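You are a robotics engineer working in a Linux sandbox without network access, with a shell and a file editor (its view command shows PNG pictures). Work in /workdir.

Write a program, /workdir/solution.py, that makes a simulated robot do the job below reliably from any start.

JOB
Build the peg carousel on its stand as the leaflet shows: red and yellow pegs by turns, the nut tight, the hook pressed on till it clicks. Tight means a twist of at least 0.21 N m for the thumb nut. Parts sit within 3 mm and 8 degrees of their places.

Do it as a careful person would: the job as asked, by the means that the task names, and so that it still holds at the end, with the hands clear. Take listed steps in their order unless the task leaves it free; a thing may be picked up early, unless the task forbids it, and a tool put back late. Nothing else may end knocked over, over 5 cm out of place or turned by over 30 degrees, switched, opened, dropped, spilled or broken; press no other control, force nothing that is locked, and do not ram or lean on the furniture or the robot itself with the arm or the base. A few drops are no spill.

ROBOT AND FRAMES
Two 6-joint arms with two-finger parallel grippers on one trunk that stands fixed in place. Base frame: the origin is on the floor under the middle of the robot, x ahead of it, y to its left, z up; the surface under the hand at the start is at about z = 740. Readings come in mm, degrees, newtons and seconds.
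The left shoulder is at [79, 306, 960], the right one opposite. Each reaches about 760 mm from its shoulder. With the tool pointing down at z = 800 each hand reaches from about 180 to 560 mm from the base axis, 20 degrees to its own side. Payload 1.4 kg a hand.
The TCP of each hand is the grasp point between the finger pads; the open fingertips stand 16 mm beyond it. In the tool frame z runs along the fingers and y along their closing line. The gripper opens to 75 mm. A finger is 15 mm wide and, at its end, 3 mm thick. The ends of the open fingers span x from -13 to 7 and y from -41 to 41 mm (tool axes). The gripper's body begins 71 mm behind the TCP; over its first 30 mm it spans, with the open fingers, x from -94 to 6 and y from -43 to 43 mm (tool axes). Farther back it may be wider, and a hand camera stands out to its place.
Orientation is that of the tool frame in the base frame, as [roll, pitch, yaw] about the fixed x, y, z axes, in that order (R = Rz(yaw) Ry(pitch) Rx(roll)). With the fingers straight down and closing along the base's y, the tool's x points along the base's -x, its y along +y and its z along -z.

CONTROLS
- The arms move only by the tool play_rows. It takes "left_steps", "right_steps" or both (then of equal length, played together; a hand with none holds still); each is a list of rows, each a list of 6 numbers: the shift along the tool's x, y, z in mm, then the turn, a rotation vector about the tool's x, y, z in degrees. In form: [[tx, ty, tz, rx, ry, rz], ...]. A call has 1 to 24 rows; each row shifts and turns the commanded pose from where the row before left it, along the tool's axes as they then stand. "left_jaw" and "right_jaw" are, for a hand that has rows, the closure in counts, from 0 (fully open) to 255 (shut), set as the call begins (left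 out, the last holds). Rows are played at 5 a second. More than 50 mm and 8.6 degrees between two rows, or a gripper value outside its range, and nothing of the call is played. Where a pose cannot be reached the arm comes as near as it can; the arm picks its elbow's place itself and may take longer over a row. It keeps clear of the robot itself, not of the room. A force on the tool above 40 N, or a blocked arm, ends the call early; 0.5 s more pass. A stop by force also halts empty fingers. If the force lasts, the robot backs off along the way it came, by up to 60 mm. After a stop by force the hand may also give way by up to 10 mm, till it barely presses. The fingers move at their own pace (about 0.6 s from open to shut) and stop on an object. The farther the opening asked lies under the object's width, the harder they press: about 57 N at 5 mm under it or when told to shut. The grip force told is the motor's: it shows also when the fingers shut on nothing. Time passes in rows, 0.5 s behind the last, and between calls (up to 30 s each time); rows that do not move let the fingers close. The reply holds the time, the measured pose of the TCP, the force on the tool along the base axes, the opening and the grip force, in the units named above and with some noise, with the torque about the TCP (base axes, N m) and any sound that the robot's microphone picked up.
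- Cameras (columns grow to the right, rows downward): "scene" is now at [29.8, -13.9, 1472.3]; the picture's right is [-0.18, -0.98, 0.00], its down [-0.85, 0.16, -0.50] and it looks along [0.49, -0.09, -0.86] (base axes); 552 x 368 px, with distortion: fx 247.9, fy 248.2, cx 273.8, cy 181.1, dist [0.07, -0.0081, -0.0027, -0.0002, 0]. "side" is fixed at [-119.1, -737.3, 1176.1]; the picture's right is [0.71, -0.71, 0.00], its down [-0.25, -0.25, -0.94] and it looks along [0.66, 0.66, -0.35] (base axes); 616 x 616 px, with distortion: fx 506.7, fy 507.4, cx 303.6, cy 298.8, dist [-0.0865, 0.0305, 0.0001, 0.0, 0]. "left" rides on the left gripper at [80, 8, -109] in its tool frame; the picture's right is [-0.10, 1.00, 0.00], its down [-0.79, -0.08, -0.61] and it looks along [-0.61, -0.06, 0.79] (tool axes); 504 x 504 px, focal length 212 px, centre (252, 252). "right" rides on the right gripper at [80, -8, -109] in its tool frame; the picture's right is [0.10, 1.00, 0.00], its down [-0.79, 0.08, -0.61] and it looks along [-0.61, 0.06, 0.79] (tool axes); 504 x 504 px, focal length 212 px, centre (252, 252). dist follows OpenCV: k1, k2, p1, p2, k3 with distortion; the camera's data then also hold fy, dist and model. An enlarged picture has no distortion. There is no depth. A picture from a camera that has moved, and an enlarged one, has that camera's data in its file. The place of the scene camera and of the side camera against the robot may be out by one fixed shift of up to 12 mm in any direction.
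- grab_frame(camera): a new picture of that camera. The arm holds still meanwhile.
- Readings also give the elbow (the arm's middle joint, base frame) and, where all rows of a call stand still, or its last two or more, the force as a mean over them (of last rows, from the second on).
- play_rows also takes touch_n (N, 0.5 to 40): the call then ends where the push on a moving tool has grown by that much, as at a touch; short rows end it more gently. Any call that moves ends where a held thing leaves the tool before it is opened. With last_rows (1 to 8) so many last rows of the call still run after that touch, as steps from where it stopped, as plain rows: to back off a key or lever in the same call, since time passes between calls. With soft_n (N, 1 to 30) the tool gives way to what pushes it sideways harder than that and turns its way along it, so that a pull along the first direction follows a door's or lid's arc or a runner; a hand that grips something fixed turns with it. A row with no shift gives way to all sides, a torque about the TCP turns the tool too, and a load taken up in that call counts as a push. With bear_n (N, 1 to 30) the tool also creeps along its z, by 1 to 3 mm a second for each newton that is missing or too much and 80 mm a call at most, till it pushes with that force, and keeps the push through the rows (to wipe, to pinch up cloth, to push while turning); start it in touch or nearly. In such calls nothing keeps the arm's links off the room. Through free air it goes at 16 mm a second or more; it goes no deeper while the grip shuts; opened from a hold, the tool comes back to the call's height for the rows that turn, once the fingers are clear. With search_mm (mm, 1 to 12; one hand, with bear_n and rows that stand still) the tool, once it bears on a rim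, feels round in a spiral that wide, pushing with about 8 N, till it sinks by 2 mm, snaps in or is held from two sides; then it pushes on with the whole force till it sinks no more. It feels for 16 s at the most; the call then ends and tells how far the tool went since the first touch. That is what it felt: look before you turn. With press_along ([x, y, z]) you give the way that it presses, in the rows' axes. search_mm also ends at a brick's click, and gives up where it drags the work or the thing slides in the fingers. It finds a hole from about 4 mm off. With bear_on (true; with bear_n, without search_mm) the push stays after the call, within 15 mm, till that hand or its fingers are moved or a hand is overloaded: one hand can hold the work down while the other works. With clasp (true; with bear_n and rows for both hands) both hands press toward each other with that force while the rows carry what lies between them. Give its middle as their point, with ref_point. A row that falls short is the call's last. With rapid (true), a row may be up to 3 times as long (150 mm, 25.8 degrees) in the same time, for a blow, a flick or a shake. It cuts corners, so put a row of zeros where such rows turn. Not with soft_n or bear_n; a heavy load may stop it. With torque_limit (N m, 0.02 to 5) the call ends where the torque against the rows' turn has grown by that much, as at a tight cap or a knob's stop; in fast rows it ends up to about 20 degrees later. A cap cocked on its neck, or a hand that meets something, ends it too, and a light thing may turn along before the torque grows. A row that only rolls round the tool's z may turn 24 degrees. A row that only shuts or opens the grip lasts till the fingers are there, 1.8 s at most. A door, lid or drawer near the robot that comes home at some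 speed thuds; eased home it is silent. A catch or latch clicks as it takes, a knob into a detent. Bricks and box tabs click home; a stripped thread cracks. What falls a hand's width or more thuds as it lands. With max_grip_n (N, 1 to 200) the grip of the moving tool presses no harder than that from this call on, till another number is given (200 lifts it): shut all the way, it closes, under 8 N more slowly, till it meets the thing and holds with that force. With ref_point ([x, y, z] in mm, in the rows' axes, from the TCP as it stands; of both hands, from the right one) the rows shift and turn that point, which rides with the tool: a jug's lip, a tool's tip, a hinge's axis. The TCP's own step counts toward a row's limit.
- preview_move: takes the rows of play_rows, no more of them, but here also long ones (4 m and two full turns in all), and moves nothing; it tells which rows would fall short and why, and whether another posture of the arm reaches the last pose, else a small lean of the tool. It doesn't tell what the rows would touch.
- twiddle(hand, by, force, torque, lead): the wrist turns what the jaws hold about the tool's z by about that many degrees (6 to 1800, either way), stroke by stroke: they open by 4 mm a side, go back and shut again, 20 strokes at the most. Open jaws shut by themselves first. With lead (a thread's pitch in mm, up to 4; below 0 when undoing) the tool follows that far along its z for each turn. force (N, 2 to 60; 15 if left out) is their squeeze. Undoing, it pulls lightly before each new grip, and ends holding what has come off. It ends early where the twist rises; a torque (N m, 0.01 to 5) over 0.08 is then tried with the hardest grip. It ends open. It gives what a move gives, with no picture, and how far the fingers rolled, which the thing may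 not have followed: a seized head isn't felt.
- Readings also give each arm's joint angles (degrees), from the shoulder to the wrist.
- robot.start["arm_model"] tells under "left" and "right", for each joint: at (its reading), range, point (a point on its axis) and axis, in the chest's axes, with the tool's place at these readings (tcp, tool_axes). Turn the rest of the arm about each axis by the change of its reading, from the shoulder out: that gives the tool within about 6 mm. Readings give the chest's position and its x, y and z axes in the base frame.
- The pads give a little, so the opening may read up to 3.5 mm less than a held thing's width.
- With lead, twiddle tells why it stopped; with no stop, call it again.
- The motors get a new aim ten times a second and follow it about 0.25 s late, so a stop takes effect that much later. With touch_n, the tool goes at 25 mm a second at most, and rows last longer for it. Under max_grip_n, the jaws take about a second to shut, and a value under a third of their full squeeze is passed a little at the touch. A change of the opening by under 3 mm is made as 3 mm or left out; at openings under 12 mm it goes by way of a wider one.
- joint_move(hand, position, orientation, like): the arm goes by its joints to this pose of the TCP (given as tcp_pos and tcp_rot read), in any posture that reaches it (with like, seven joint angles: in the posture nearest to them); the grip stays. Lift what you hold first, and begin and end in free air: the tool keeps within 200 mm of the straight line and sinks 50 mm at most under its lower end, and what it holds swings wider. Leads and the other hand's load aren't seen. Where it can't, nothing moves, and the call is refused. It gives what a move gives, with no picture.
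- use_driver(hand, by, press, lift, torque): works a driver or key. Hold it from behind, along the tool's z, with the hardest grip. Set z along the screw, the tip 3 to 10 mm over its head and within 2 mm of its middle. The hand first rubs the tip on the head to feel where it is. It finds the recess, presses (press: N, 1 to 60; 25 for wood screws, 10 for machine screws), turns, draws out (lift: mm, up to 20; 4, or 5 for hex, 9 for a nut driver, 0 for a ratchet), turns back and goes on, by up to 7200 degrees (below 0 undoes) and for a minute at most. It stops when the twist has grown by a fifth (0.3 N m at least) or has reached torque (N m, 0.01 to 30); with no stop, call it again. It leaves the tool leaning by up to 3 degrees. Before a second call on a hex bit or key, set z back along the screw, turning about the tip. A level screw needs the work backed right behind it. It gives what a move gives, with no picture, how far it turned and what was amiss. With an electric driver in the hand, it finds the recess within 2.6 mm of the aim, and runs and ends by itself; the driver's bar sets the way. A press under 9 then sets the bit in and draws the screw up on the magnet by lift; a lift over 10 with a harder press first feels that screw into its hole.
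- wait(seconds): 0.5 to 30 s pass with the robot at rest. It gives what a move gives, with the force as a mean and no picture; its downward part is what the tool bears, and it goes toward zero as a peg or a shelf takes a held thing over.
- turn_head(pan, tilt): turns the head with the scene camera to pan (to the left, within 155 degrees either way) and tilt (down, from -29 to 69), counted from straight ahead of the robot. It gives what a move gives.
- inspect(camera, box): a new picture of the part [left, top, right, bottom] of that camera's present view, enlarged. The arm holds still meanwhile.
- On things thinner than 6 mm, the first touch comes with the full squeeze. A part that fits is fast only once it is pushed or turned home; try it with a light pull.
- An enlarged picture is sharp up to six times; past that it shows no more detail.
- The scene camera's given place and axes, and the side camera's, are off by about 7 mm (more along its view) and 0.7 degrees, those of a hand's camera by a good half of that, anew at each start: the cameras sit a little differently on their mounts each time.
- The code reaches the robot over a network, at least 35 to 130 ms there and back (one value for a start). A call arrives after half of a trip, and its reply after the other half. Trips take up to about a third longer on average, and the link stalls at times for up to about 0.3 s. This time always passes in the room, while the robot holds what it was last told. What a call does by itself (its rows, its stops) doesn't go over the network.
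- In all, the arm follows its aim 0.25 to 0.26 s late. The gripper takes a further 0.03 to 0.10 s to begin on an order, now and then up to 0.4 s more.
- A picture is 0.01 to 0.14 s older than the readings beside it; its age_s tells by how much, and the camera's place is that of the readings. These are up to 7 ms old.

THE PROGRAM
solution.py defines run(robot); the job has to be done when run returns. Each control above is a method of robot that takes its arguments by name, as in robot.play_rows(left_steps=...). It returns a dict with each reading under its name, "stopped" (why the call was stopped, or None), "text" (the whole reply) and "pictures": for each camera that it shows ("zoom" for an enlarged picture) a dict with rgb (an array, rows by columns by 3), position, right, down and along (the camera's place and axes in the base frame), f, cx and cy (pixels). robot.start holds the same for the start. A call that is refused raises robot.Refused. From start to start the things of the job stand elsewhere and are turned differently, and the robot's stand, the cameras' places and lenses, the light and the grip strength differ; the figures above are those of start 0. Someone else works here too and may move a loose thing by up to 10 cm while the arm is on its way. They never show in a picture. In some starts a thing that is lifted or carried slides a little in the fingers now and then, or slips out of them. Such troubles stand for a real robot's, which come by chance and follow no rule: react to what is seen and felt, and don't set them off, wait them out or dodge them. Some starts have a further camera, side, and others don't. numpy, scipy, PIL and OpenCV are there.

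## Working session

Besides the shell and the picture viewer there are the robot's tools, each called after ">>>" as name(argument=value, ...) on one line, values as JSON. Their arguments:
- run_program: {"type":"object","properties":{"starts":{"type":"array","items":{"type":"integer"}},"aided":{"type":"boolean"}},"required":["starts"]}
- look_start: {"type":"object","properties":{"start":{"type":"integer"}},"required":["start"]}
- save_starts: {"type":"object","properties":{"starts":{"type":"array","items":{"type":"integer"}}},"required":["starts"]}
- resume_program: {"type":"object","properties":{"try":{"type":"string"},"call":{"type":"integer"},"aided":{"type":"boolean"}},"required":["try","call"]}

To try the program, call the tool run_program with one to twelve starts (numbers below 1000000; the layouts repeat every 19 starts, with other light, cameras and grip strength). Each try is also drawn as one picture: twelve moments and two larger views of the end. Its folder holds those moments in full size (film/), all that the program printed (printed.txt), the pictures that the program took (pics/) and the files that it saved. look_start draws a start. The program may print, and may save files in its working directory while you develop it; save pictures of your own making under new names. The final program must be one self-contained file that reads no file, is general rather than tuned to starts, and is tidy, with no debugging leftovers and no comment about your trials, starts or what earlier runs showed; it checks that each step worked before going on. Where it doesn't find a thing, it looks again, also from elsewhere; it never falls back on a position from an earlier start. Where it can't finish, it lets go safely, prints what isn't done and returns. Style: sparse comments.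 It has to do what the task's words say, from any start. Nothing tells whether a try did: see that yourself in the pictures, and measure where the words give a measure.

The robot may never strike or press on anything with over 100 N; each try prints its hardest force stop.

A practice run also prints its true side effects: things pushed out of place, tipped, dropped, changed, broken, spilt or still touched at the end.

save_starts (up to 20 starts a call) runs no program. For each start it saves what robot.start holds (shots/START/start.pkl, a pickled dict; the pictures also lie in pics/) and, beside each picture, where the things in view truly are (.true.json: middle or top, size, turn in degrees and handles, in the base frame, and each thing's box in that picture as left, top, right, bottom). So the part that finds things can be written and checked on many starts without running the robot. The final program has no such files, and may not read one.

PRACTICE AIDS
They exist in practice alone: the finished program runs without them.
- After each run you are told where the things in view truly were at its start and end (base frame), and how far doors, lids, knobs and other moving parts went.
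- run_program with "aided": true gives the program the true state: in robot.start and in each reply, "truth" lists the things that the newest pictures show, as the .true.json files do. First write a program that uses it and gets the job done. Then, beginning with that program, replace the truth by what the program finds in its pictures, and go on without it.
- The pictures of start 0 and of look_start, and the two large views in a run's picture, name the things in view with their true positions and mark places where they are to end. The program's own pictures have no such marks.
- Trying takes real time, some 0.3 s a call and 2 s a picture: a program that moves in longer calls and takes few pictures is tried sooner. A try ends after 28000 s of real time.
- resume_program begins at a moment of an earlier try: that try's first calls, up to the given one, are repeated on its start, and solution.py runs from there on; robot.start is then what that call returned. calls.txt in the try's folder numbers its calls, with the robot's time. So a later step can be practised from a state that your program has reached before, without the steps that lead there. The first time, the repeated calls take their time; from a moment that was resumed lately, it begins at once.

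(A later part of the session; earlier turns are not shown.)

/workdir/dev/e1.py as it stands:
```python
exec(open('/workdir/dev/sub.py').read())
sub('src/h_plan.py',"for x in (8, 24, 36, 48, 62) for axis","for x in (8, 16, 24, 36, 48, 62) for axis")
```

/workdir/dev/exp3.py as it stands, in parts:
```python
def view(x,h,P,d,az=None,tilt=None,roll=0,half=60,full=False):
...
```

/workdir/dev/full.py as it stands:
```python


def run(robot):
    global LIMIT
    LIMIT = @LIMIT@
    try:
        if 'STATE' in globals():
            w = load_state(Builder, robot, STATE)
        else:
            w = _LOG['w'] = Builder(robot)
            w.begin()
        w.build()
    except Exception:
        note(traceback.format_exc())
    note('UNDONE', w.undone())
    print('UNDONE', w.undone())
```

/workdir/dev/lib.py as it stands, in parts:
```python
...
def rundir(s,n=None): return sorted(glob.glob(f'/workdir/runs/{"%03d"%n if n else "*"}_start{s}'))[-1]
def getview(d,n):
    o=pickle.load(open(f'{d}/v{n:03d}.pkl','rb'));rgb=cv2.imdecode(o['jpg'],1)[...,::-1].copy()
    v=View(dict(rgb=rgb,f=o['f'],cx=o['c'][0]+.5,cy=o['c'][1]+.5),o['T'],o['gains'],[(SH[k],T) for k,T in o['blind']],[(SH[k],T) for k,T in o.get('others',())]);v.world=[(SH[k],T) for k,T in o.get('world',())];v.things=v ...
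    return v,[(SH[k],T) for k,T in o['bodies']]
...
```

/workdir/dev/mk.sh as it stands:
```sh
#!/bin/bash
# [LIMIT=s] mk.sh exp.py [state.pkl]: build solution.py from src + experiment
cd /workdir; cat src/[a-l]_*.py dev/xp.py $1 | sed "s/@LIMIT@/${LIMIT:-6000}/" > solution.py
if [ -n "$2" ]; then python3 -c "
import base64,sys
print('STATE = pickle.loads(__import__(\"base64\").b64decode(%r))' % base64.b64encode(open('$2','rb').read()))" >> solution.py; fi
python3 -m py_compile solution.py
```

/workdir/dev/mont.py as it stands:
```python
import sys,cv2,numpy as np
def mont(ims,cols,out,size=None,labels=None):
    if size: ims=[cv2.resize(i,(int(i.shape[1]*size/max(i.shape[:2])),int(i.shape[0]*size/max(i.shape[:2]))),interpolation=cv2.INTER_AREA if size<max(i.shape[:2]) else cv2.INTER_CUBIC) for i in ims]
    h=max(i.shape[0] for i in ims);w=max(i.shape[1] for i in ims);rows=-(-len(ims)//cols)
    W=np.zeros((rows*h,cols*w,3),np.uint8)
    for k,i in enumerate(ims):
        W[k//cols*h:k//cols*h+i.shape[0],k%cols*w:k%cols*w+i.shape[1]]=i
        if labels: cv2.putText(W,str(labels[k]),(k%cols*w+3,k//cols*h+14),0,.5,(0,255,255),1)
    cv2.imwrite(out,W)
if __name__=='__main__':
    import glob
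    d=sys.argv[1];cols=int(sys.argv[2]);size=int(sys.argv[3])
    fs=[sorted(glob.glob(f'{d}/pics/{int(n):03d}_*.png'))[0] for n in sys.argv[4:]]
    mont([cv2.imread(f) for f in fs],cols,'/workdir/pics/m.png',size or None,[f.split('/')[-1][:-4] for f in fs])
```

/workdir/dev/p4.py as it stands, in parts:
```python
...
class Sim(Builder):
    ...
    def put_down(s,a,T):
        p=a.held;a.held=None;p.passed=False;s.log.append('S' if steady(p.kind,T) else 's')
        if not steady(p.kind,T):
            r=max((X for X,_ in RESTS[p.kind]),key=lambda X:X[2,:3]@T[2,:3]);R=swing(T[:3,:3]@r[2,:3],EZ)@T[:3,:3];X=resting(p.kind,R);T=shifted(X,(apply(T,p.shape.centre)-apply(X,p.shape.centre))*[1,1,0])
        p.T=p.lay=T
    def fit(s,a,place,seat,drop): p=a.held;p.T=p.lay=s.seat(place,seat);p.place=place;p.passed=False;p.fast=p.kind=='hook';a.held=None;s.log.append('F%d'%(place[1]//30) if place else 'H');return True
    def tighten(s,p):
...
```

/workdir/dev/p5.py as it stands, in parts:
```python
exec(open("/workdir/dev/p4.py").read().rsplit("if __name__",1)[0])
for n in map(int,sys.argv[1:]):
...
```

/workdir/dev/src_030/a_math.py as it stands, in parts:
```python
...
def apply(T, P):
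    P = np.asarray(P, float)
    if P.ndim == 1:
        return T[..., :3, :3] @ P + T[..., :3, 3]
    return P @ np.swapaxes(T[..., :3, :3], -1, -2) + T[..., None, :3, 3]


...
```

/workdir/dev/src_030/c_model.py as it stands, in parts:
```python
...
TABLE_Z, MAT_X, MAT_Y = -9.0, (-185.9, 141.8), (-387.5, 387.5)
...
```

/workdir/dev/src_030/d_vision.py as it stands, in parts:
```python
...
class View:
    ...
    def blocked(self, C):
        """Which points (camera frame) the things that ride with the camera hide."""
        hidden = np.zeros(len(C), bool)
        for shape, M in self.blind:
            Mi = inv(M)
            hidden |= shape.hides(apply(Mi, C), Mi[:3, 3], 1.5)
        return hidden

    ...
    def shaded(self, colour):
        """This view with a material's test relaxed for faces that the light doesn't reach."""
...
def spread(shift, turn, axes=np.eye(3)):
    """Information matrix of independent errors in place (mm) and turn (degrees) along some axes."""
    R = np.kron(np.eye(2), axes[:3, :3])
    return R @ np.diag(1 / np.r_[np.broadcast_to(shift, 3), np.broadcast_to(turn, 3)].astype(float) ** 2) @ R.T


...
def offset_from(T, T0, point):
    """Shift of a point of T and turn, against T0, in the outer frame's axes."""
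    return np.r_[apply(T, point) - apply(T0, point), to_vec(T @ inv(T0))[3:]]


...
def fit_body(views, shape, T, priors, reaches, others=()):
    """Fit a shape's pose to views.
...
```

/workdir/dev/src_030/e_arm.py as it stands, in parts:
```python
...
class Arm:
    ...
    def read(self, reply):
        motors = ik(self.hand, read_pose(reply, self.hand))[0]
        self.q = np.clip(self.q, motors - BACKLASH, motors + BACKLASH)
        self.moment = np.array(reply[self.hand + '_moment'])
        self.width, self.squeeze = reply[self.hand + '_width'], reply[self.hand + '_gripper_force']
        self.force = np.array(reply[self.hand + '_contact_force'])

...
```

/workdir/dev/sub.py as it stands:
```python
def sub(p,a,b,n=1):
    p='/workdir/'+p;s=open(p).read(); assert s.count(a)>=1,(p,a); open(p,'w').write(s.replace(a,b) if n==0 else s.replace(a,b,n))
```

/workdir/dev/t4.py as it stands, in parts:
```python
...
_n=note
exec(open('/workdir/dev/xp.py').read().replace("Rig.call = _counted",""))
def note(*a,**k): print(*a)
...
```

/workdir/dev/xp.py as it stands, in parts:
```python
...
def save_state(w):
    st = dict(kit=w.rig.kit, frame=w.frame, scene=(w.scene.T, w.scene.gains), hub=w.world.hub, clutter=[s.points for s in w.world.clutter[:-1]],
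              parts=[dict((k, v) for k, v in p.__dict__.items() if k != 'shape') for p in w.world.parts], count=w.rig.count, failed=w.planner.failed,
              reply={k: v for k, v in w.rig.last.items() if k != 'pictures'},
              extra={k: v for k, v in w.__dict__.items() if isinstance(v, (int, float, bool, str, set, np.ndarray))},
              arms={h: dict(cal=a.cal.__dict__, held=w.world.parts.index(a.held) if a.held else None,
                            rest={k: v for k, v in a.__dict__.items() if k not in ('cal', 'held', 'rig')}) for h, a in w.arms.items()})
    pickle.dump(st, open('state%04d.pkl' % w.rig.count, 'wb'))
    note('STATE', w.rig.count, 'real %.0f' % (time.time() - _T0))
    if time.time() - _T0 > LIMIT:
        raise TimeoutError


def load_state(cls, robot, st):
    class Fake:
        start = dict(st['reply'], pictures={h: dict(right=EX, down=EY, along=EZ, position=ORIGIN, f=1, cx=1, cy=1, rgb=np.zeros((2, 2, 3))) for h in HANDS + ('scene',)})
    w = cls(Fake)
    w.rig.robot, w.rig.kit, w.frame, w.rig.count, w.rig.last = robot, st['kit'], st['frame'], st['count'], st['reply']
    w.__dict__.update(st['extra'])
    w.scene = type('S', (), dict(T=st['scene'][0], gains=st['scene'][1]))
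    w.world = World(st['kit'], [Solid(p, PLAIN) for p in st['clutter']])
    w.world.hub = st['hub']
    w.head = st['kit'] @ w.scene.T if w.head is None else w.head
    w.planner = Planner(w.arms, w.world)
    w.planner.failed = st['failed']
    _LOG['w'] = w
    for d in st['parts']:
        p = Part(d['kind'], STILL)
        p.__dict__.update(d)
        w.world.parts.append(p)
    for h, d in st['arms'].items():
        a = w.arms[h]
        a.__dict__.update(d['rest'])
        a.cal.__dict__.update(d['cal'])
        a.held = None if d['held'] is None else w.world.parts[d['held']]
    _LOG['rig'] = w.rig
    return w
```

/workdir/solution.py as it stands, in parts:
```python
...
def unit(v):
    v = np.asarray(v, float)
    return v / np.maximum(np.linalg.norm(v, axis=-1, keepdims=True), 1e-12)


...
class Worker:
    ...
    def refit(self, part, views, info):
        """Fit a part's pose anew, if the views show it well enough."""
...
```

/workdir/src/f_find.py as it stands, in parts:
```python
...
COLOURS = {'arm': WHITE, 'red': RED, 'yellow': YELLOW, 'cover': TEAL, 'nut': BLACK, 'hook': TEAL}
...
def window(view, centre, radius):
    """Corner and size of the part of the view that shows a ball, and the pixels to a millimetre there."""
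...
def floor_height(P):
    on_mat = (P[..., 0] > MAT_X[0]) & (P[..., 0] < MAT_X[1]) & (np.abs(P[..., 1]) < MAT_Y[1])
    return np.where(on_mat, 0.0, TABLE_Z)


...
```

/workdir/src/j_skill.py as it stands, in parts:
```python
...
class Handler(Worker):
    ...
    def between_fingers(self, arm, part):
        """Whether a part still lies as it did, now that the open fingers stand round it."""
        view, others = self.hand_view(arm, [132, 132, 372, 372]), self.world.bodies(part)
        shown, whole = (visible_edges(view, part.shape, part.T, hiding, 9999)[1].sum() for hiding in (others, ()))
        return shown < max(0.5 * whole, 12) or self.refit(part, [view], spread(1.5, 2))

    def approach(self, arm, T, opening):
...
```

View /workdir/pics/m.png

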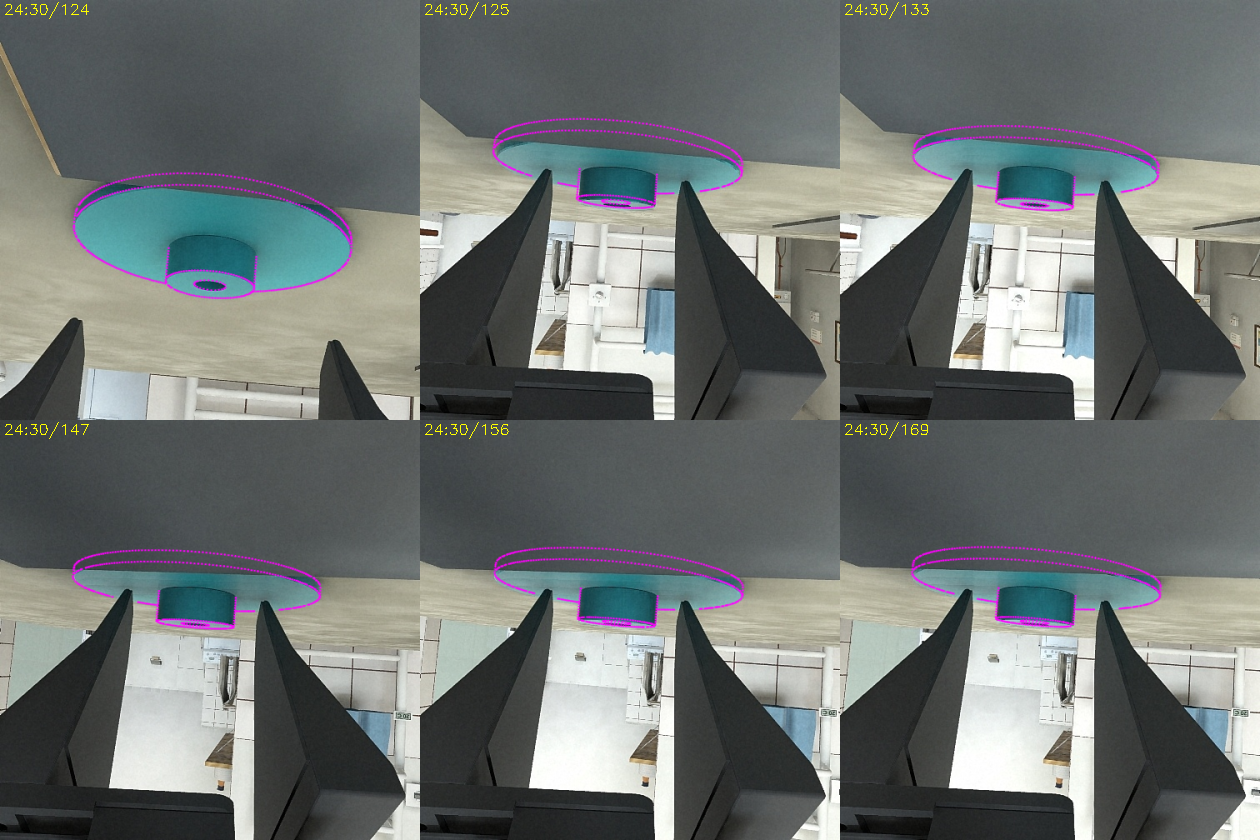

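```bash
cd /workdir; cat src/g_room.py; grep -n "def hides" -B1 -A14 src/b_solid.py; grep -n "def floor_height" -B3 -A12 src/*.py; grep -n "def visible_edges" -A26 src/d_vision.py
```

```text
# ---------------------------------------------------------------- room to move

class Field:
    """The distance to some convex pieces, kept on a grid."""

    def __init__(self, solids, step, reach=22.0):
        self.step = step
        self.low = np.min([s.low for s in solids], 0) - reach - step
        self.size = ((np.max([s.high for s in solids], 0) + reach + step - self.low) / step).astype(int) + 2
        self.grid = np.full(self.size, reach, np.float32)
        for s in solids:
            a, b = self.cell(s.low - reach), self.cell(s.high + reach) + 1
            P = np.moveaxis(np.mgrid[a[0]:b[0], a[1]:b[1], a[2]:b[2]], 0, -1) * step + self.low
            outside = np.linalg.norm(P - np.clip(P, s.low, s.high), axis=-1)
            depth = np.array([s.depth(layer) for layer in P])
            part = self.grid[a[0]:b[0], a[1]:b[1], a[2]:b[2]]
            np.minimum(part, np.where(outside > 0, np.maximum(depth, outside), depth), out=part)
        self.grid[self.grid >= reach] = 99

    def cell(self, P):
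        return np.clip((P - self.low.astype(np.float32)) / np.float32(self.step) + 0.5, 0, self.size - 1.0).astype(np.int32)

    def at(self, P):
        i = self.cell(P)
        return self.grid[i[..., 0], i[..., 1], i[..., 2]]


def skin(solids, spacing):
    """Points spread over the edges and faces of convex pieces."""
    edges, faces = [], []
    for s in solids:
        for i, j, *_ in s.edges:
            edges.append(np.linspace(s.points[i], s.points[j], int(np.linalg.norm(s.points[i] - s.points[j]) / spacing * 2) + 2))
        P = np.stack(np.meshgrid(*(np.arange(a + spacing / 2, b, 1.5 * spacing) for a, b in zip(s.low, s.high))), -1).reshape(-1, 3)
        out = P @ s.planes[:, :3].T + s.planes[:, 3]
        near = np.flatnonzero((out.max(1) < 0) & (out.max(1) > -1.5 * spacing))
        faces.append(P[near] - out[near].max(1)[:, None] * s.planes[out[near].argmax(1), :3])
    P = np.concatenate([s.points for s in solids] + edges + faces)
    return P[np.unique(np.floor(P / spacing), axis=0, return_index=True)[1]]


FINGER_FIELD, BODY_FIELD = Field(FINGERS[1].solids, 1.0), Field(PALM.solids + CAMERA.solids, 3.0, 30.0)
SIGHT = Solid(np.r_[block((12, 18), (-5, 5), (-30, -22)), block((72, 78), (-5, 5), (-150, -105))], PLAIN)
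SIGHT_FIELD = Field([SIGHT], 3.0, 6.0)
FIELDS = {kind: Field(shape.solids, 1.0, 16.0) for kind, shape in SHAPES.items()}
SKINS = {shape: skin(shape.solids, 3.5 if shape in (STAND, HUB) else 2.5) for shape in (STAND, HUB, *SHAPES.values())}
FINGER_SKIN, BODY_SKIN = skin(FINGERS[1].solids, 4.0), skin(PALM.solids + CAMERA.solids, 10.0)
FINGER_CORNERS, BODY_CORNERS = FINGERS[1].corners, np.r_[PALM.corners, CAMERA.corners]
PLATFORM, MAST = block((-100, 155), (-440, 440), (700, 895)), Solid(block((-100, 45), (-90, 90), (895, 1400)), PLAIN)
BODY_MARGIN = 5.0


def both_fingers(P, opening):
    P = P + np.multiply.outer(np.asarray(opening, float) / 2, EY)[..., None, :]
    return np.concatenate([P, P * [1, -1, 1]], -2)


def least(field, T, cloud, corners, fold=None):
    """For each pose of a field, its least distance to a cloud of points (x, y, z, margin)."""
    if not len(T):
        return np.zeros(0)
    span = apply(T, corners).reshape(-1, 3)
    cloud = cloud[((cloud[:, :3] > span.min(0) - 25) & (cloud[:, :3] < span.max(0) + 25)).all(1)].astype(np.float32)
    room, back = np.full(len(T), 99.0), inv(T).astype(np.float32)
    if len(cloud):
        chunk = max(1, 200000 // len(cloud))
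        for n in range(0, len(T), chunk):
            P = cloud[:, :3] @ np.swapaxes(back[n:n + chunk, :3, :3], 1, 2) + back[n:n + chunk, None, :3, 3]
            if fold is not None:
                P[..., 1] = np.abs(P[..., 1]) - fold[n:n + chunk, None]
            room[n:n + chunk] = (field.at(P) - cloud[:, 3]).min(1)
    return room


def gripper_room(T, opening, cloud):
    """The gripper's least distance to a cloud, for each of its poses."""
    half = np.broadcast_to(np.asarray(opening, np.float32) / 2, len(T))
    return np.minimum(least(FINGER_FIELD, T, cloud, both_fingers(FINGER_CORNERS, 2 * half.max(initial=0)), half),
                      least(BODY_FIELD, T, cloud[::2], BODY_CORNERS) - BODY_MARGIN)


def part_room(kind, T, cloud):
    return least(FIELDS[kind], T, cloud, block(*zip(SHAPES[kind].low, SHAPES[kind].high)))


def floor_room(T, opening):
    """The gripper's height over the mat or the table."""
    P = np.concatenate([apply(T, both_fingers(FINGER_CORNERS, np.broadcast_to(opening, len(T)))),
                        apply(T, BODY_CORNERS) - BODY_MARGIN * EZ], 1)
    return (P[..., 2] - floor_height(P)).min(1)


def marked(P, margin=0.0):
    return np.c_[P, np.full(len(P), margin)]


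def cloud_of(bodies, margin=0.0):
    return marked(np.concatenate([apply(T, SKINS[shape]) for shape, T in bodies]), margin)


def gripper_cloud(T, opening):
    return np.r_[marked(apply(T, both_fingers(FINGER_SKIN, opening)), 1.0), marked(apply(T, BODY_SKIN), 5.0)]


class World:
    """What is known of the things on the table, in the kit frame."""

    def __init__(self, kit, clutter):
        self.parts, self.hub = [], STILL.copy()
        self.standing = [apply(kit, solid.points) for solid in clutter] + [PLATFORM]
        self.move_kit(kit)

    def move_kit(self, kit):
        """Take the kit to have this pose in the base frame."""
        self.kit, self.clutter = kit, [Solid(apply(inv(kit), points), PLAIN) for points in self.standing]
        rim = np.concatenate([np.linspace(a, b, 120) for a, b in zip(*(np.roll(rectangle(MAT_X, MAT_Y, 0), n, 0) for n in (0, 1)))])
        self.fixed = np.r_[cloud_of([(STAND, STILL)]), marked(rim, -1.0), marked(skin(self.clutter, 12.0), 8.0)]

    def bodies(self, *without):
        return [(STAND, STILL), (HUB, self.hub)] + [p.body for p in self.parts if p not in without and p.T is not None]

    def loose(self):
        return [p for p in self.parts if not p.place and p.T is not None]

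    def built(self):
        return self.bodies(*self.loose())

    def cloud(self, *without):
        loose = [cloud_of([p.body], 0.0 if p.place else 1.5) for p in self.parts if p not in without and p.T is not None]
        return np.concatenate([self.fixed, cloud_of([(HUB, self.hub)])] + loose)

    def move_hub(self, T):
        for p in self.parts:
            if p.place:
                p.T = T @ inv(self.hub) @ p.T
        self.hub = T

    def wrist_room(self, hand, q):
        """The room that the wrist's motors and the forearm have from large things."""
        P = link_points(hand, q)[..., :5, :].reshape(-1, 3)
        room = [MAST.depth(P)] + [s.depth(apply(inv(self.kit), P)) for s in self.clutter]
        return np.min(room, 0).reshape(*q.shape[:-1], 5).min(-1) - 45
29-
30:    def hides(self, P, eye, grow=0.0, skip=0.6):
31-        """Whether the piece lies between each point and the eye."""
32-        ray = eye - P
33-        length = np.linalg.norm(ray, axis=1)
34-        ray = ray / length[:, None]
35-        to_centre = self.centre - P
36-        t = np.clip((to_centre * ray).sum(1), 0, length)
37-        near = np.flatnonzero(np.linalg.norm(to_centre - ray * t[:, None], axis=1) < self.radius + 2 * max(grow, 0))
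38-        hidden = np.zeros(len(P), bool)
39-        if len(near):
40-            out = P[near] @ self.planes[:, :3].T + self.planes[:, 3] - grow
41-            rate = ray[near] @ self.planes[:, :3].T
42-            rate[np.abs(rate) < 1e-9] = 1e-9
43-            hit = -out / rate
44-            enter = np.where(rate < 0, hit, skip).max(1)
--
85-
86:    def hides(self, P, eye, grow=None):
87-        hidden = np.zeros(len(P), bool)
88-        for s in self.solids:
89-            hidden |= s.hides(P, eye, self.halo if grow is None else grow)
90-        return hidden
91-
92-
93-def block(x, y, z):
94-    return np.array([[a, b, c] for a in x for b in y for c in z], float)
95-
96-
97-def circle(radius, z, sides=24, phase=0.0, at=(0, 0)):
98-    a = np.radians(phase + np.arange(sides) * 360 / sides)
99-    return np.c_[at[0] + radius * np.cos(a), at[1] + radius * np.sin(a), np.full(sides, z)]
100-
src/f_find.py-212-    return [f[3] for f in kept[:10]]
src/f_find.py-213-
src/f_find.py-214-
src/f_find.py:215:def floor_height(P):
src/f_find.py-216-    on_mat = (P[..., 0] > MAT_X[0]) & (P[..., 0] < MAT_X[1]) & (np.abs(P[..., 1]) < MAT_Y[1])
src/f_find.py-217-    return np.where(on_mat, 0.0, TABLE_Z)
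src/f_find.py-218-
src/f_find.py-219-
src/f_find.py-220-def clearance(P, supports, slack=0.0):
src/f_find.py-221-    """How high points are over what may bear them, with upright faces set back by some slack."""
src/f_find.py-222-    room = P[..., 2] - floor_height(P)
src/f_find.py-223-    for other, X in supports:
src/f_find.py-224-        Q = apply(inv(X), P)
src/f_find.py-225-        for s in other.solids if ((Q > other.low - 3) & (Q < other.high + 3)).all(-1).any() else ():
src/f_find.py-226-            near = ((Q > s.low - 3) & (Q < s.high + 3)).all(-1)
src/f_find.py-227-            planes = s.planes[:, 3] + slack * (1 - np.abs(s.planes[:, :3] @ X[2, :3])) + 7 * other.halo
104:def visible_edges(view, shape, T, others=(), most=500):
105-    """Indices of the shape's edge points that the view should show, and which of them are on its outline."""
106-    M = inv(view.T) @ T
107-    eye = inv(M)[:3, 3]
108-    ray = unit(eye - shape.P)
109-    a, b = (ray * shape.n1).sum(1), (ray * shape.n2).sum(1)
110-    rim = (a * b < 0) | (shape.flat & (shape.colour == MAT))
111-    C = apply(M, shape.P)
112-    k = np.flatnonzero(((a * b < 0) | (shape.sharp & (a > 0.08) & (b > 0.08))) & (C[:, 2] > 25)
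113-                       & view.inside(view.project(C)))
114-    seen = np.minimum(shape.spacing[k] * view.f / C[k, 2] * np.linalg.norm(np.cross(ray[k], shape.tangent[k]), axis=1), 6)
115-    k = k[np.diff(np.floor(np.cumsum(seen) / max(2.0, seen.sum() / (1.4 * most))), prepend=0) > 0]
116-    k = k[~shape.hides(shape.P[k], eye, -0.05)]
117-    k = k[~view.blocked(C[k])]
118-    for other, To in [*others, *view.others]:
119-        N = inv(To) @ T
120-        P, e = apply(N, shape.P[k]), apply(N, eye)
121-        if len(k) and near_segment(other.centre, P.mean(0), e) < other.radius + np.ptp(P, axis=0).max():
122-            k = k[~other.hides(P, e)]
123-    return k, rim[k]
124-
125-
126-def near_segment(p, a, b):
127-    t = np.clip((p - a) @ (b - a) / max((b - a) @ (b - a), 1e-9), 0, 1)
128-    return np.linalg.norm(a + t * (b - a) - p)
129-
130-
```

```bash
cd /workdir; export OMP_NUM_THREADS=1; cat > /tmp/e.py <<'EOF'
exec(open('/workdir/dev/sub.py').read())
sub('src/d_vision.py','''    k = k[~view.blocked(C[k])]
''','''    k = k[~view.blocked(C[k]) & ~behind_mat(apply(T, shape.P[k]), view.T[:3, 3])]
''')
sub('src/d_vision.py','''def near_segment(p, a, b):''','''def floor_height(P):
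    on_mat = (P[..., 0] > MAT_X[0]) & (P[..., 0] < MAT_X[1]) & (np.abs(P[..., 1]) < MAT_Y[1])
    return np.where(on_mat, 0.0, TABLE_Z)


def behind_mat(P, eye):
    """Whether points lie so low beyond the mat that its edge hides them."""
    level = P - (eye - P) * P[:, 2:] / np.maximum(eye[2] - P[:, 2:], 1)
    return (P[:, 2] < -1) & (floor_height(P) < 0) & (floor_height(level) == 0)


def near_segment(p, a, b):''')
sub('src/f_find.py','''def floor_height(P):
    on_mat = (P[..., 0] > MAT_X[0]) & (P[..., 0] < MAT_X[1]) & (np.abs(P[..., 1]) < MAT_Y[1])
    return np.where(on_mat, 0.0, TABLE_Z)


''','')
EOF
python3 /tmp/e.py; grep -n "visible_edges(" src/*.py | cut -c1-170; grep -n "MAT_X\b.*=" src/c_model.py; cat dev/r5.py | head -40; cat dev/lib.py
```

```text
src/d_vision.py:104:def visible_edges(view, shape, T, others=(), most=500):
src/d_vision.py:245:        found = [Matches(v, shape, T, visible_edges(v, shape, T, others, 300), reach) for v in views]
src/d_vision.py:279:        found = [(Matches(view, s, T, visible_edges(view, s, T, [b for b in bodies if b[0] is not s] + list(others),
src/j_skill.py:115:        shown, whole = (visible_edges(view, part.shape, part.T, hiding, 9999)[1].sum() for hiding in (others, ()))
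6:TABLE_Z, MAT_X, MAT_Y = -9.0, (-185.9, 141.8), (-387.5, 387.5)
23:    return Shape([Solid(p, WOOD) for p in wood], [(rectangle(MAT_X, MAT_Y, 0), MAT)], step=2, halo=0)
# refit all saved close looks with the present code
exec(open('/workdir/dev/lib.py').read())
import re
class W:
    def __init__(s,b): s.b=b
    def bodies(s,*a): return s.b
out=[]
for d in sorted(glob.glob('/workdir/runs/030_start*'))[int(sys.argv[1])::2]:
  st=pickle.load(open(sorted(glob.glob(d+'/state*'))[0],'rb'))
  for l in open(d+'/out.txt'):
    if ' examine ' in l:
        n=int(re.search(r'\[v(\d+)',l).group(1));kind=l.split()[3];sh=SHAPES[kind]
        if d.endswith('33') and n>60: continue
        v,b=getview(d,n);T0=b[0][1]
        near=[x for x in v.world if x[0] is sh]; near=min(near,key=lambda x:np.linalg.norm(apply(x[1],sh.centre)-apply(T0,sh.centre)))
        h=Handler.__new__(Handler);h.world=W([x for x in v.world if x is not near]);h.scene=type('S',(),dict(T=st['scene'][0]))
        p=Part(kind,near[1]);res=[]
        def note(*a,**k): res.append((a[2],k['bodies'][0][1]))
        ok=h.fit_lying(p,v);T=nearest_twin(kind,res[0][1],T0)
        out.append((d[-2:],n,kind,l.split()[5],l.split()[7],ok,res[0][0],T0,T,gap(T,T0),balanced(sh,T,h.world.b)))
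pickle.dump(out,open(f'/workdir/dev/r5_{sys.argv[1]}.pkl','wb'))
import glob,pickle,sys,json,os
for _f in sorted(glob.glob('/workdir/src/[a-y]_*.py')): exec(compile(open(_f).read(),_f,'exec'))
sys.path.insert(0,'/workdir/dev')
from mont import mont
np.set_printoptions(precision=2,suppress=True,linewidth=170)
I4=np.eye(4)
def draw(v,items,up=1,col=(255,0,255),others=()):
    im=cv2.resize(v.rgb[...,::-1].copy(),None,fx=up,fy=up,interpolation=cv2.INTER_CUBIC)
    for sh,T in items:
        k,_=visible_edges(v,sh,T,list(others)+[b for b in getattr(v,'world',()) if not (b[0] is sh and np.abs(b[1]-T).max()<12)],900)
        for p in v.pixel(apply(T,sh.P[k])): cv2.circle(im,tuple(np.int32(np.round(((p+.5)*up-.5)*16))),10,col,-1,cv2.LINE_AA,4)
    return im
def pics(run):
    L=pickle.load(open(f'/workdir/runs/{run}/log.pkl','rb'));out=[];last=L[0][2]
    for n,(name,k,r) in enumerate(L):
        if 'left_tcp_pos' in r: last=r
        if name in('inspect','grab_frame'): out.append((n,name,k['camera'],list(r['pictures'].values())[0],last))
    return out,L[0][2]
def load(s):
    o=pickle.load(open(sorted(glob.glob(f'/workdir/runs/01[12]_start{s}/out.pkl'))[-1],'rb'));K=find_kit(o['all'])
    m=mosaic(o['all'],[t for b,t in o['tiles']]);v=View(m,inv(K)@camera_pose(m));g=white_balance(v)
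    H,sup,c=fit_camera(v,[(STAND,I4),(HUB,I4)],[],inv(v.T)[:3,3],[(v.T,spread(8,1))],[10,6,3,2,2])
    return o,K,v,sup
HUBS={0:(560,-100),1:(510,-100),8:(510,-100),2:(560,0),9:(560,0),12:(560,0),16:(560,0),3:(510,0),4:(510,50),6:(510,50),7:(510,50),11:(510,50),5:(460,200),10:(510,-50),18:(510,-50),13:(510,100),14:(560,-50),15:(510,150),17:(410,250)}
NAMES={'carousel arm':'arm','hub cover':'cover','red hanging peg':'red','yellow hanging peg':'yellow','thumb nut':'nut','swivel hook':'hook'}
def survey(s):
    o,K,v,sup=load(s);sol,cov=find_clutter(v)
    ign=cov|~area_mask(v,WORK_X,WORK_Y,(TABLE_Z,40))
    known=[(STAND,I4),(HUB,I4)];parts=[]
    for kind in ('cover','hook','red','yellow','nut','arm'):
        f=find_parts(v,kind,COUNTS[kind],known,ign);parts+=f;known+=[p.body for p in f]
    return o,K,v,sol,parts
def nominal_mount(hand):
    s = 1 if hand == 'left' else -1
    along = unit([-80, -8 * s, 103.6]);right = unit(np.cross(EZ, along)) * -1
    return pose(np.c_[right, np.cross(along, right), along], [80, 8 * s, -109])
def note(*a,**k): pass
SH=dict(SHAPES,STAND=STAND,HUB=HUB,PALM=PALM,F1=FINGERS[1],F0=FINGERS[-1],CAMERA=CAMERA)
def rundir(s,n=None): return sorted(glob.glob(f'/workdir/runs/{"%03d"%n if n else "*"}_start{s}'))[-1]
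def getview(d,n):
    o=pickle.load(open(f'{d}/v{n:03d}.pkl','rb'));rgb=cv2.imdecode(o['jpg'],1)[...,::-1].copy()
    v=View(dict(rgb=rgb,f=o['f'],cx=o['c'][0]+.5,cy=o['c'][1]+.5),o['T'],o['gains'],[(SH[k],T) for k,T in o['blind']],[(SH[k],T) for k,T in o.get('others',())]);v.world=[(SH[k],T) for k,T in o.get('world',())];v.things=v.world
    return v,[(SH[k],T) for k,T in o['bodies']]
def calls(d):
    out=[]
    with open(d+'/calls.pkl','rb') as f:
        while True:
            try: out.append(pickle.load(f))
            except EOFError: return out
```

```bash
cd /workdir; export OMP_NUM_THREADS=1; cat > dev/q6.py <<'EOF'
exec(open('/workdir/dev/lib.py').read())
d=rundir(24,30)
for n in (125,133,147,156,169):
    v,b=getview(d,n);sh,T=b[0]
    v2=v.shaded(COLOURS['cover']);px=window(v,apply(T,sh.centre),1)[2]
    X,_,sup=fit_body([v2],sh,T,[(T,spread(1.5,2))],np.clip(np.array([4,2,1])*px,2.5,20),[x for x in v.world if x[0] is not sh])
    print(n,sup,offset_from(X,T,sh.centre),T[:3,3])
EOF
python3 dev/q6.py
```

```text
125 [  0.35   0.15 118.  ] [ 0.1   0.08 -0.03  0.47 -0.1   0.01] [ 195.73 -348.97   -9.1 ]
133 [  0.59   0.33 128.  ] [ 0.55  0.03 -0.12  0.04 -0.1   0.21] [ 200.05 -350.08   -8.67]
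147 [  0.43   0.26 117.  ] [ 0.47  0.01 -0.04 -0.1  -0.01 -0.15] [ 198.76 -353.67   -9.07]
156 [  0.43   0.23 115.  ] [ 0.46  0.03 -0.16  0.16 -0.03 -0.12] [ 200.44 -354.19   -9.53]
169 [  0.43   0.23 117.  ] [ 0.53  0.04 -0.17  0.2  -0.09 -0.1 ] [ 200.44 -354.16   -9.53]
```

```bash
cd /workdir; export OMP_NUM_THREADS=1; cat > /tmp/e.py <<'EOF'
exec(open('/workdir/dev/sub.py').read())
sub('src/j_skill.py','''        return shown < max(0.5 * whole, 12) or self.refit(part, [view], spread(1.5, 2))
''','''        grazing = unit(view.T[:3, 3] - part.centre)[2] < 0.25
        return shown < max(0.5 * whole, 12) or self.refit(part, [view], spread(1.5, 2)) or grazing
''')
sub('dev/p4.py',"        p.T=p.lay=T\n    def fit","        p.T=p.lay=T;return True\n    def fit")
sub('dev/xp.py',"""              arms={h: dict(cal""","""              duds=w.duds, last_seen=None,
              arms={h: dict(cal""")
EOF
python3 /tmp/e.py; grep -n "last_seen\|duds" src/*.py | cut -c1-200; cat > dev/final.sh <<'EOF'
#!/bin/bash
cd /workdir; cat src/[a-m]_*.py | grep -v '#DBG$' | sed 's/^#FIN//' > solution.py; python3 -m py_compile solution.py; wc -l solution.py
EOF
chmod +x dev/final.sh; (timeout 560 python3 dev/p4.py 8 14 18 7 2>&1 | cut -c1-420) & (timeout 560 python3 dev/p4.py 5 9 1 16 2>&1 | cut -c1-420); wait
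```

```text
src/f_find.py:285:def find_parts(view, kind, count, known, ignored, hints, duds):
src/f_find.py:288:    Hints are poses at which one was, duds those at which a closer look found none."""
src/f_find.py:317:        refuted = [sum(same_pose(kind, f[3], T) for T in duds) for f in fits]
src/i_see.py:31:        self.last_seen, self.duds = [], {kind: [] for kind in SHAPES}
src/i_see.py:120:            found = find_parts(view, kind, count, world.bodies(), hidden, [p.lay for p in old], self.duds[kind])
src/i_see.py:125:                      and not any(same_pose(kind, p.T, T) for T in self.duds[kind])]
src/i_see.py:127:        self.last_seen = before + self.last_seen
src/i_see.py:132:        spots = [apply(p.lay, p.shape.centre) for p in self.last_seen if p.kind in kinds]
src/i_see.py:148:                                [p.lay for p in self.last_seen if p.kind == kind][:6], self.duds[kind])
src/i_see.py:155:            self.duds[kind].clear()
src/j_skill.py:71:            self.duds[part.kind].append(part.T)
load 4.501438140869141 {'arm': 10278, 'red': 1969, 'cover': 2565, 'nut': 4992, 'hook': 4932, 'yellow': 1969} {'arm': 586, 'red': 464, 'yellow': 464, 'cover': 978, 'nut': 247, 'hook': 739} 5303
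5 95s  |armL0.1F11 |armL2.0S |armL2.1S |armL0.4F1 |armL0.3F9 |armL0.4F3 |armL0.3F5 |armL3.5S |armL0.2F7 |covR1.1F0 |nutL1.8F0 |hooL4.8S |hooL1.2F0 |yelL0.7F7 |yelL0.5F3 |yelR1.7F11 |redL0.3F5 |redR1.0F9 |redR5.4H |redL1.8F1
9 69s  |redR3.5H |hooR7.5S |armL2.5F11 |armL4.6?S |armR1.9F1 |armL0.9F3 |armL3.6S |armR0.9F9 |armL3.3PF7 |armL5.3?S |armL0.4F5 |covR1.4F0 |nutR3.9F0 |hooL2.7F0 |yelR0.4F7 |yelR2.2F11 |redR1.1F9 |redR1.0F5 |redL2.4F1 |yelR5.5H |yelL2.3F3
1 94s  |armL2.5S |armR0.9F11 |armL2.6S |armR1.0F1 |armL2.5S |armR0.4F9 |armL1.7F3 |armL3.0PF7 |armL4.8?S |armR0.4F5 |covR1.0F0 |nutR2.0F0 |hooR2.9PF0 |yelR0.3F7 |redR0.6F5 |redR0.6F9 |yelR1.5F3 |yelR2.8F11 |redR6.0PPPF1
16 78s  |armL1.9F11 |armL4.2S |armR1.9F1 |armL1.2F3 |armL2.7S |armR0.9F9 |armL3.5S |armR0.4F7 |armL4.9?S |armL0.3F5 |covR1.0F0 |nutR4.1F0 |hooR4.3PF0 |yelR0.6F7 |redR0.8F9 |redR0.8F5 |yelR4.7S |yelL1.3F3 |yelR6.5PPF11 |redR5.7H |redL2.4F1
load 4.418540954589844 {'arm': 10278, 'red': 1969, 'cover': 2565, 'nut': 4992, 'hook': 4932, 'yellow': 1969} {'arm': 586, 'red': 464, 'yellow': 464, 'cover': 978, 'nut': 247, 'hook': 739} 5303
8 132s  |armL4.8?S |armL3.1S |armR1.0F11 |armR1.0F1 |armR0.8F9 |armL3.0S |armR0.9F3 |armL2.6S |armR0.2F7 |armL5.2?S |armR0.3F5 |covR1.1F0 |nutR2.0F0 |hooR2.1F0 |redR0.6F5 |yelR0.7F7 |redR0.8F9 |yelR1.8F3 |redR6.3PS |redL1.2F1 |yelR6.1H |yelR1.9F11
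14 81s  |armL3.3S |armR1.4F1 |armL3.6F11 |armL2.3F3 |armL2.9S |armR0.9F9 |armL5.0?S |armR0.3F7 |armL6.4?PF5 |covR1.5F0 |redR3.8H |hooR7.5S |nutR3.2F0 |hooR2.2F0 |yelR3.2PF3 |yelR0.8F7 |redR1.4F5 |redR1.5F9 |yelR6.0PPF11 |redR7.3PPPF1
18 56s  |armL1.8F11 |armL2.7S |armR1.1F1 |armR1.2F9 |armL1.7F3 |armL4.3PF7 |armL7.4?PPF5 |covR0.6F0 |nutR2.3F0 |hooR0.9F0 |redR0.6F5 |yelR0.5F7 |yelR2.3F3 |redR1.2F9 |yelR5.3H |yelR1.9F11 |redR6.8PPPF1
7 67s  |armL3.0S |redR3.5H |armL1.3F11 |armL2.3F1 |armL0.7F3 |armL1.9F9 |armL5.0?F7 |armL5.5?S |armL0.3F5 |covR0.9F0 |nutR3.8F0 |hooR3.2PF0 |yelR0.4F7 |redR0.7F9 |yelL2.3F3 |redR1.5F5 |redL2.0F1 |yelR5.0PPF11
```

```bash
cd /workdir; sed -i "s/    w.planner.failed = st\['failed'\]/    w.planner.failed, w.duds = st['failed'], st.get('duds', w.duds)/" dev/xp.py; LIMIT=7000 dev/mk.sh dev/full.py; rm -rf dev/src_031; cp -r src dev/src_031
```

```text
(no output)
```

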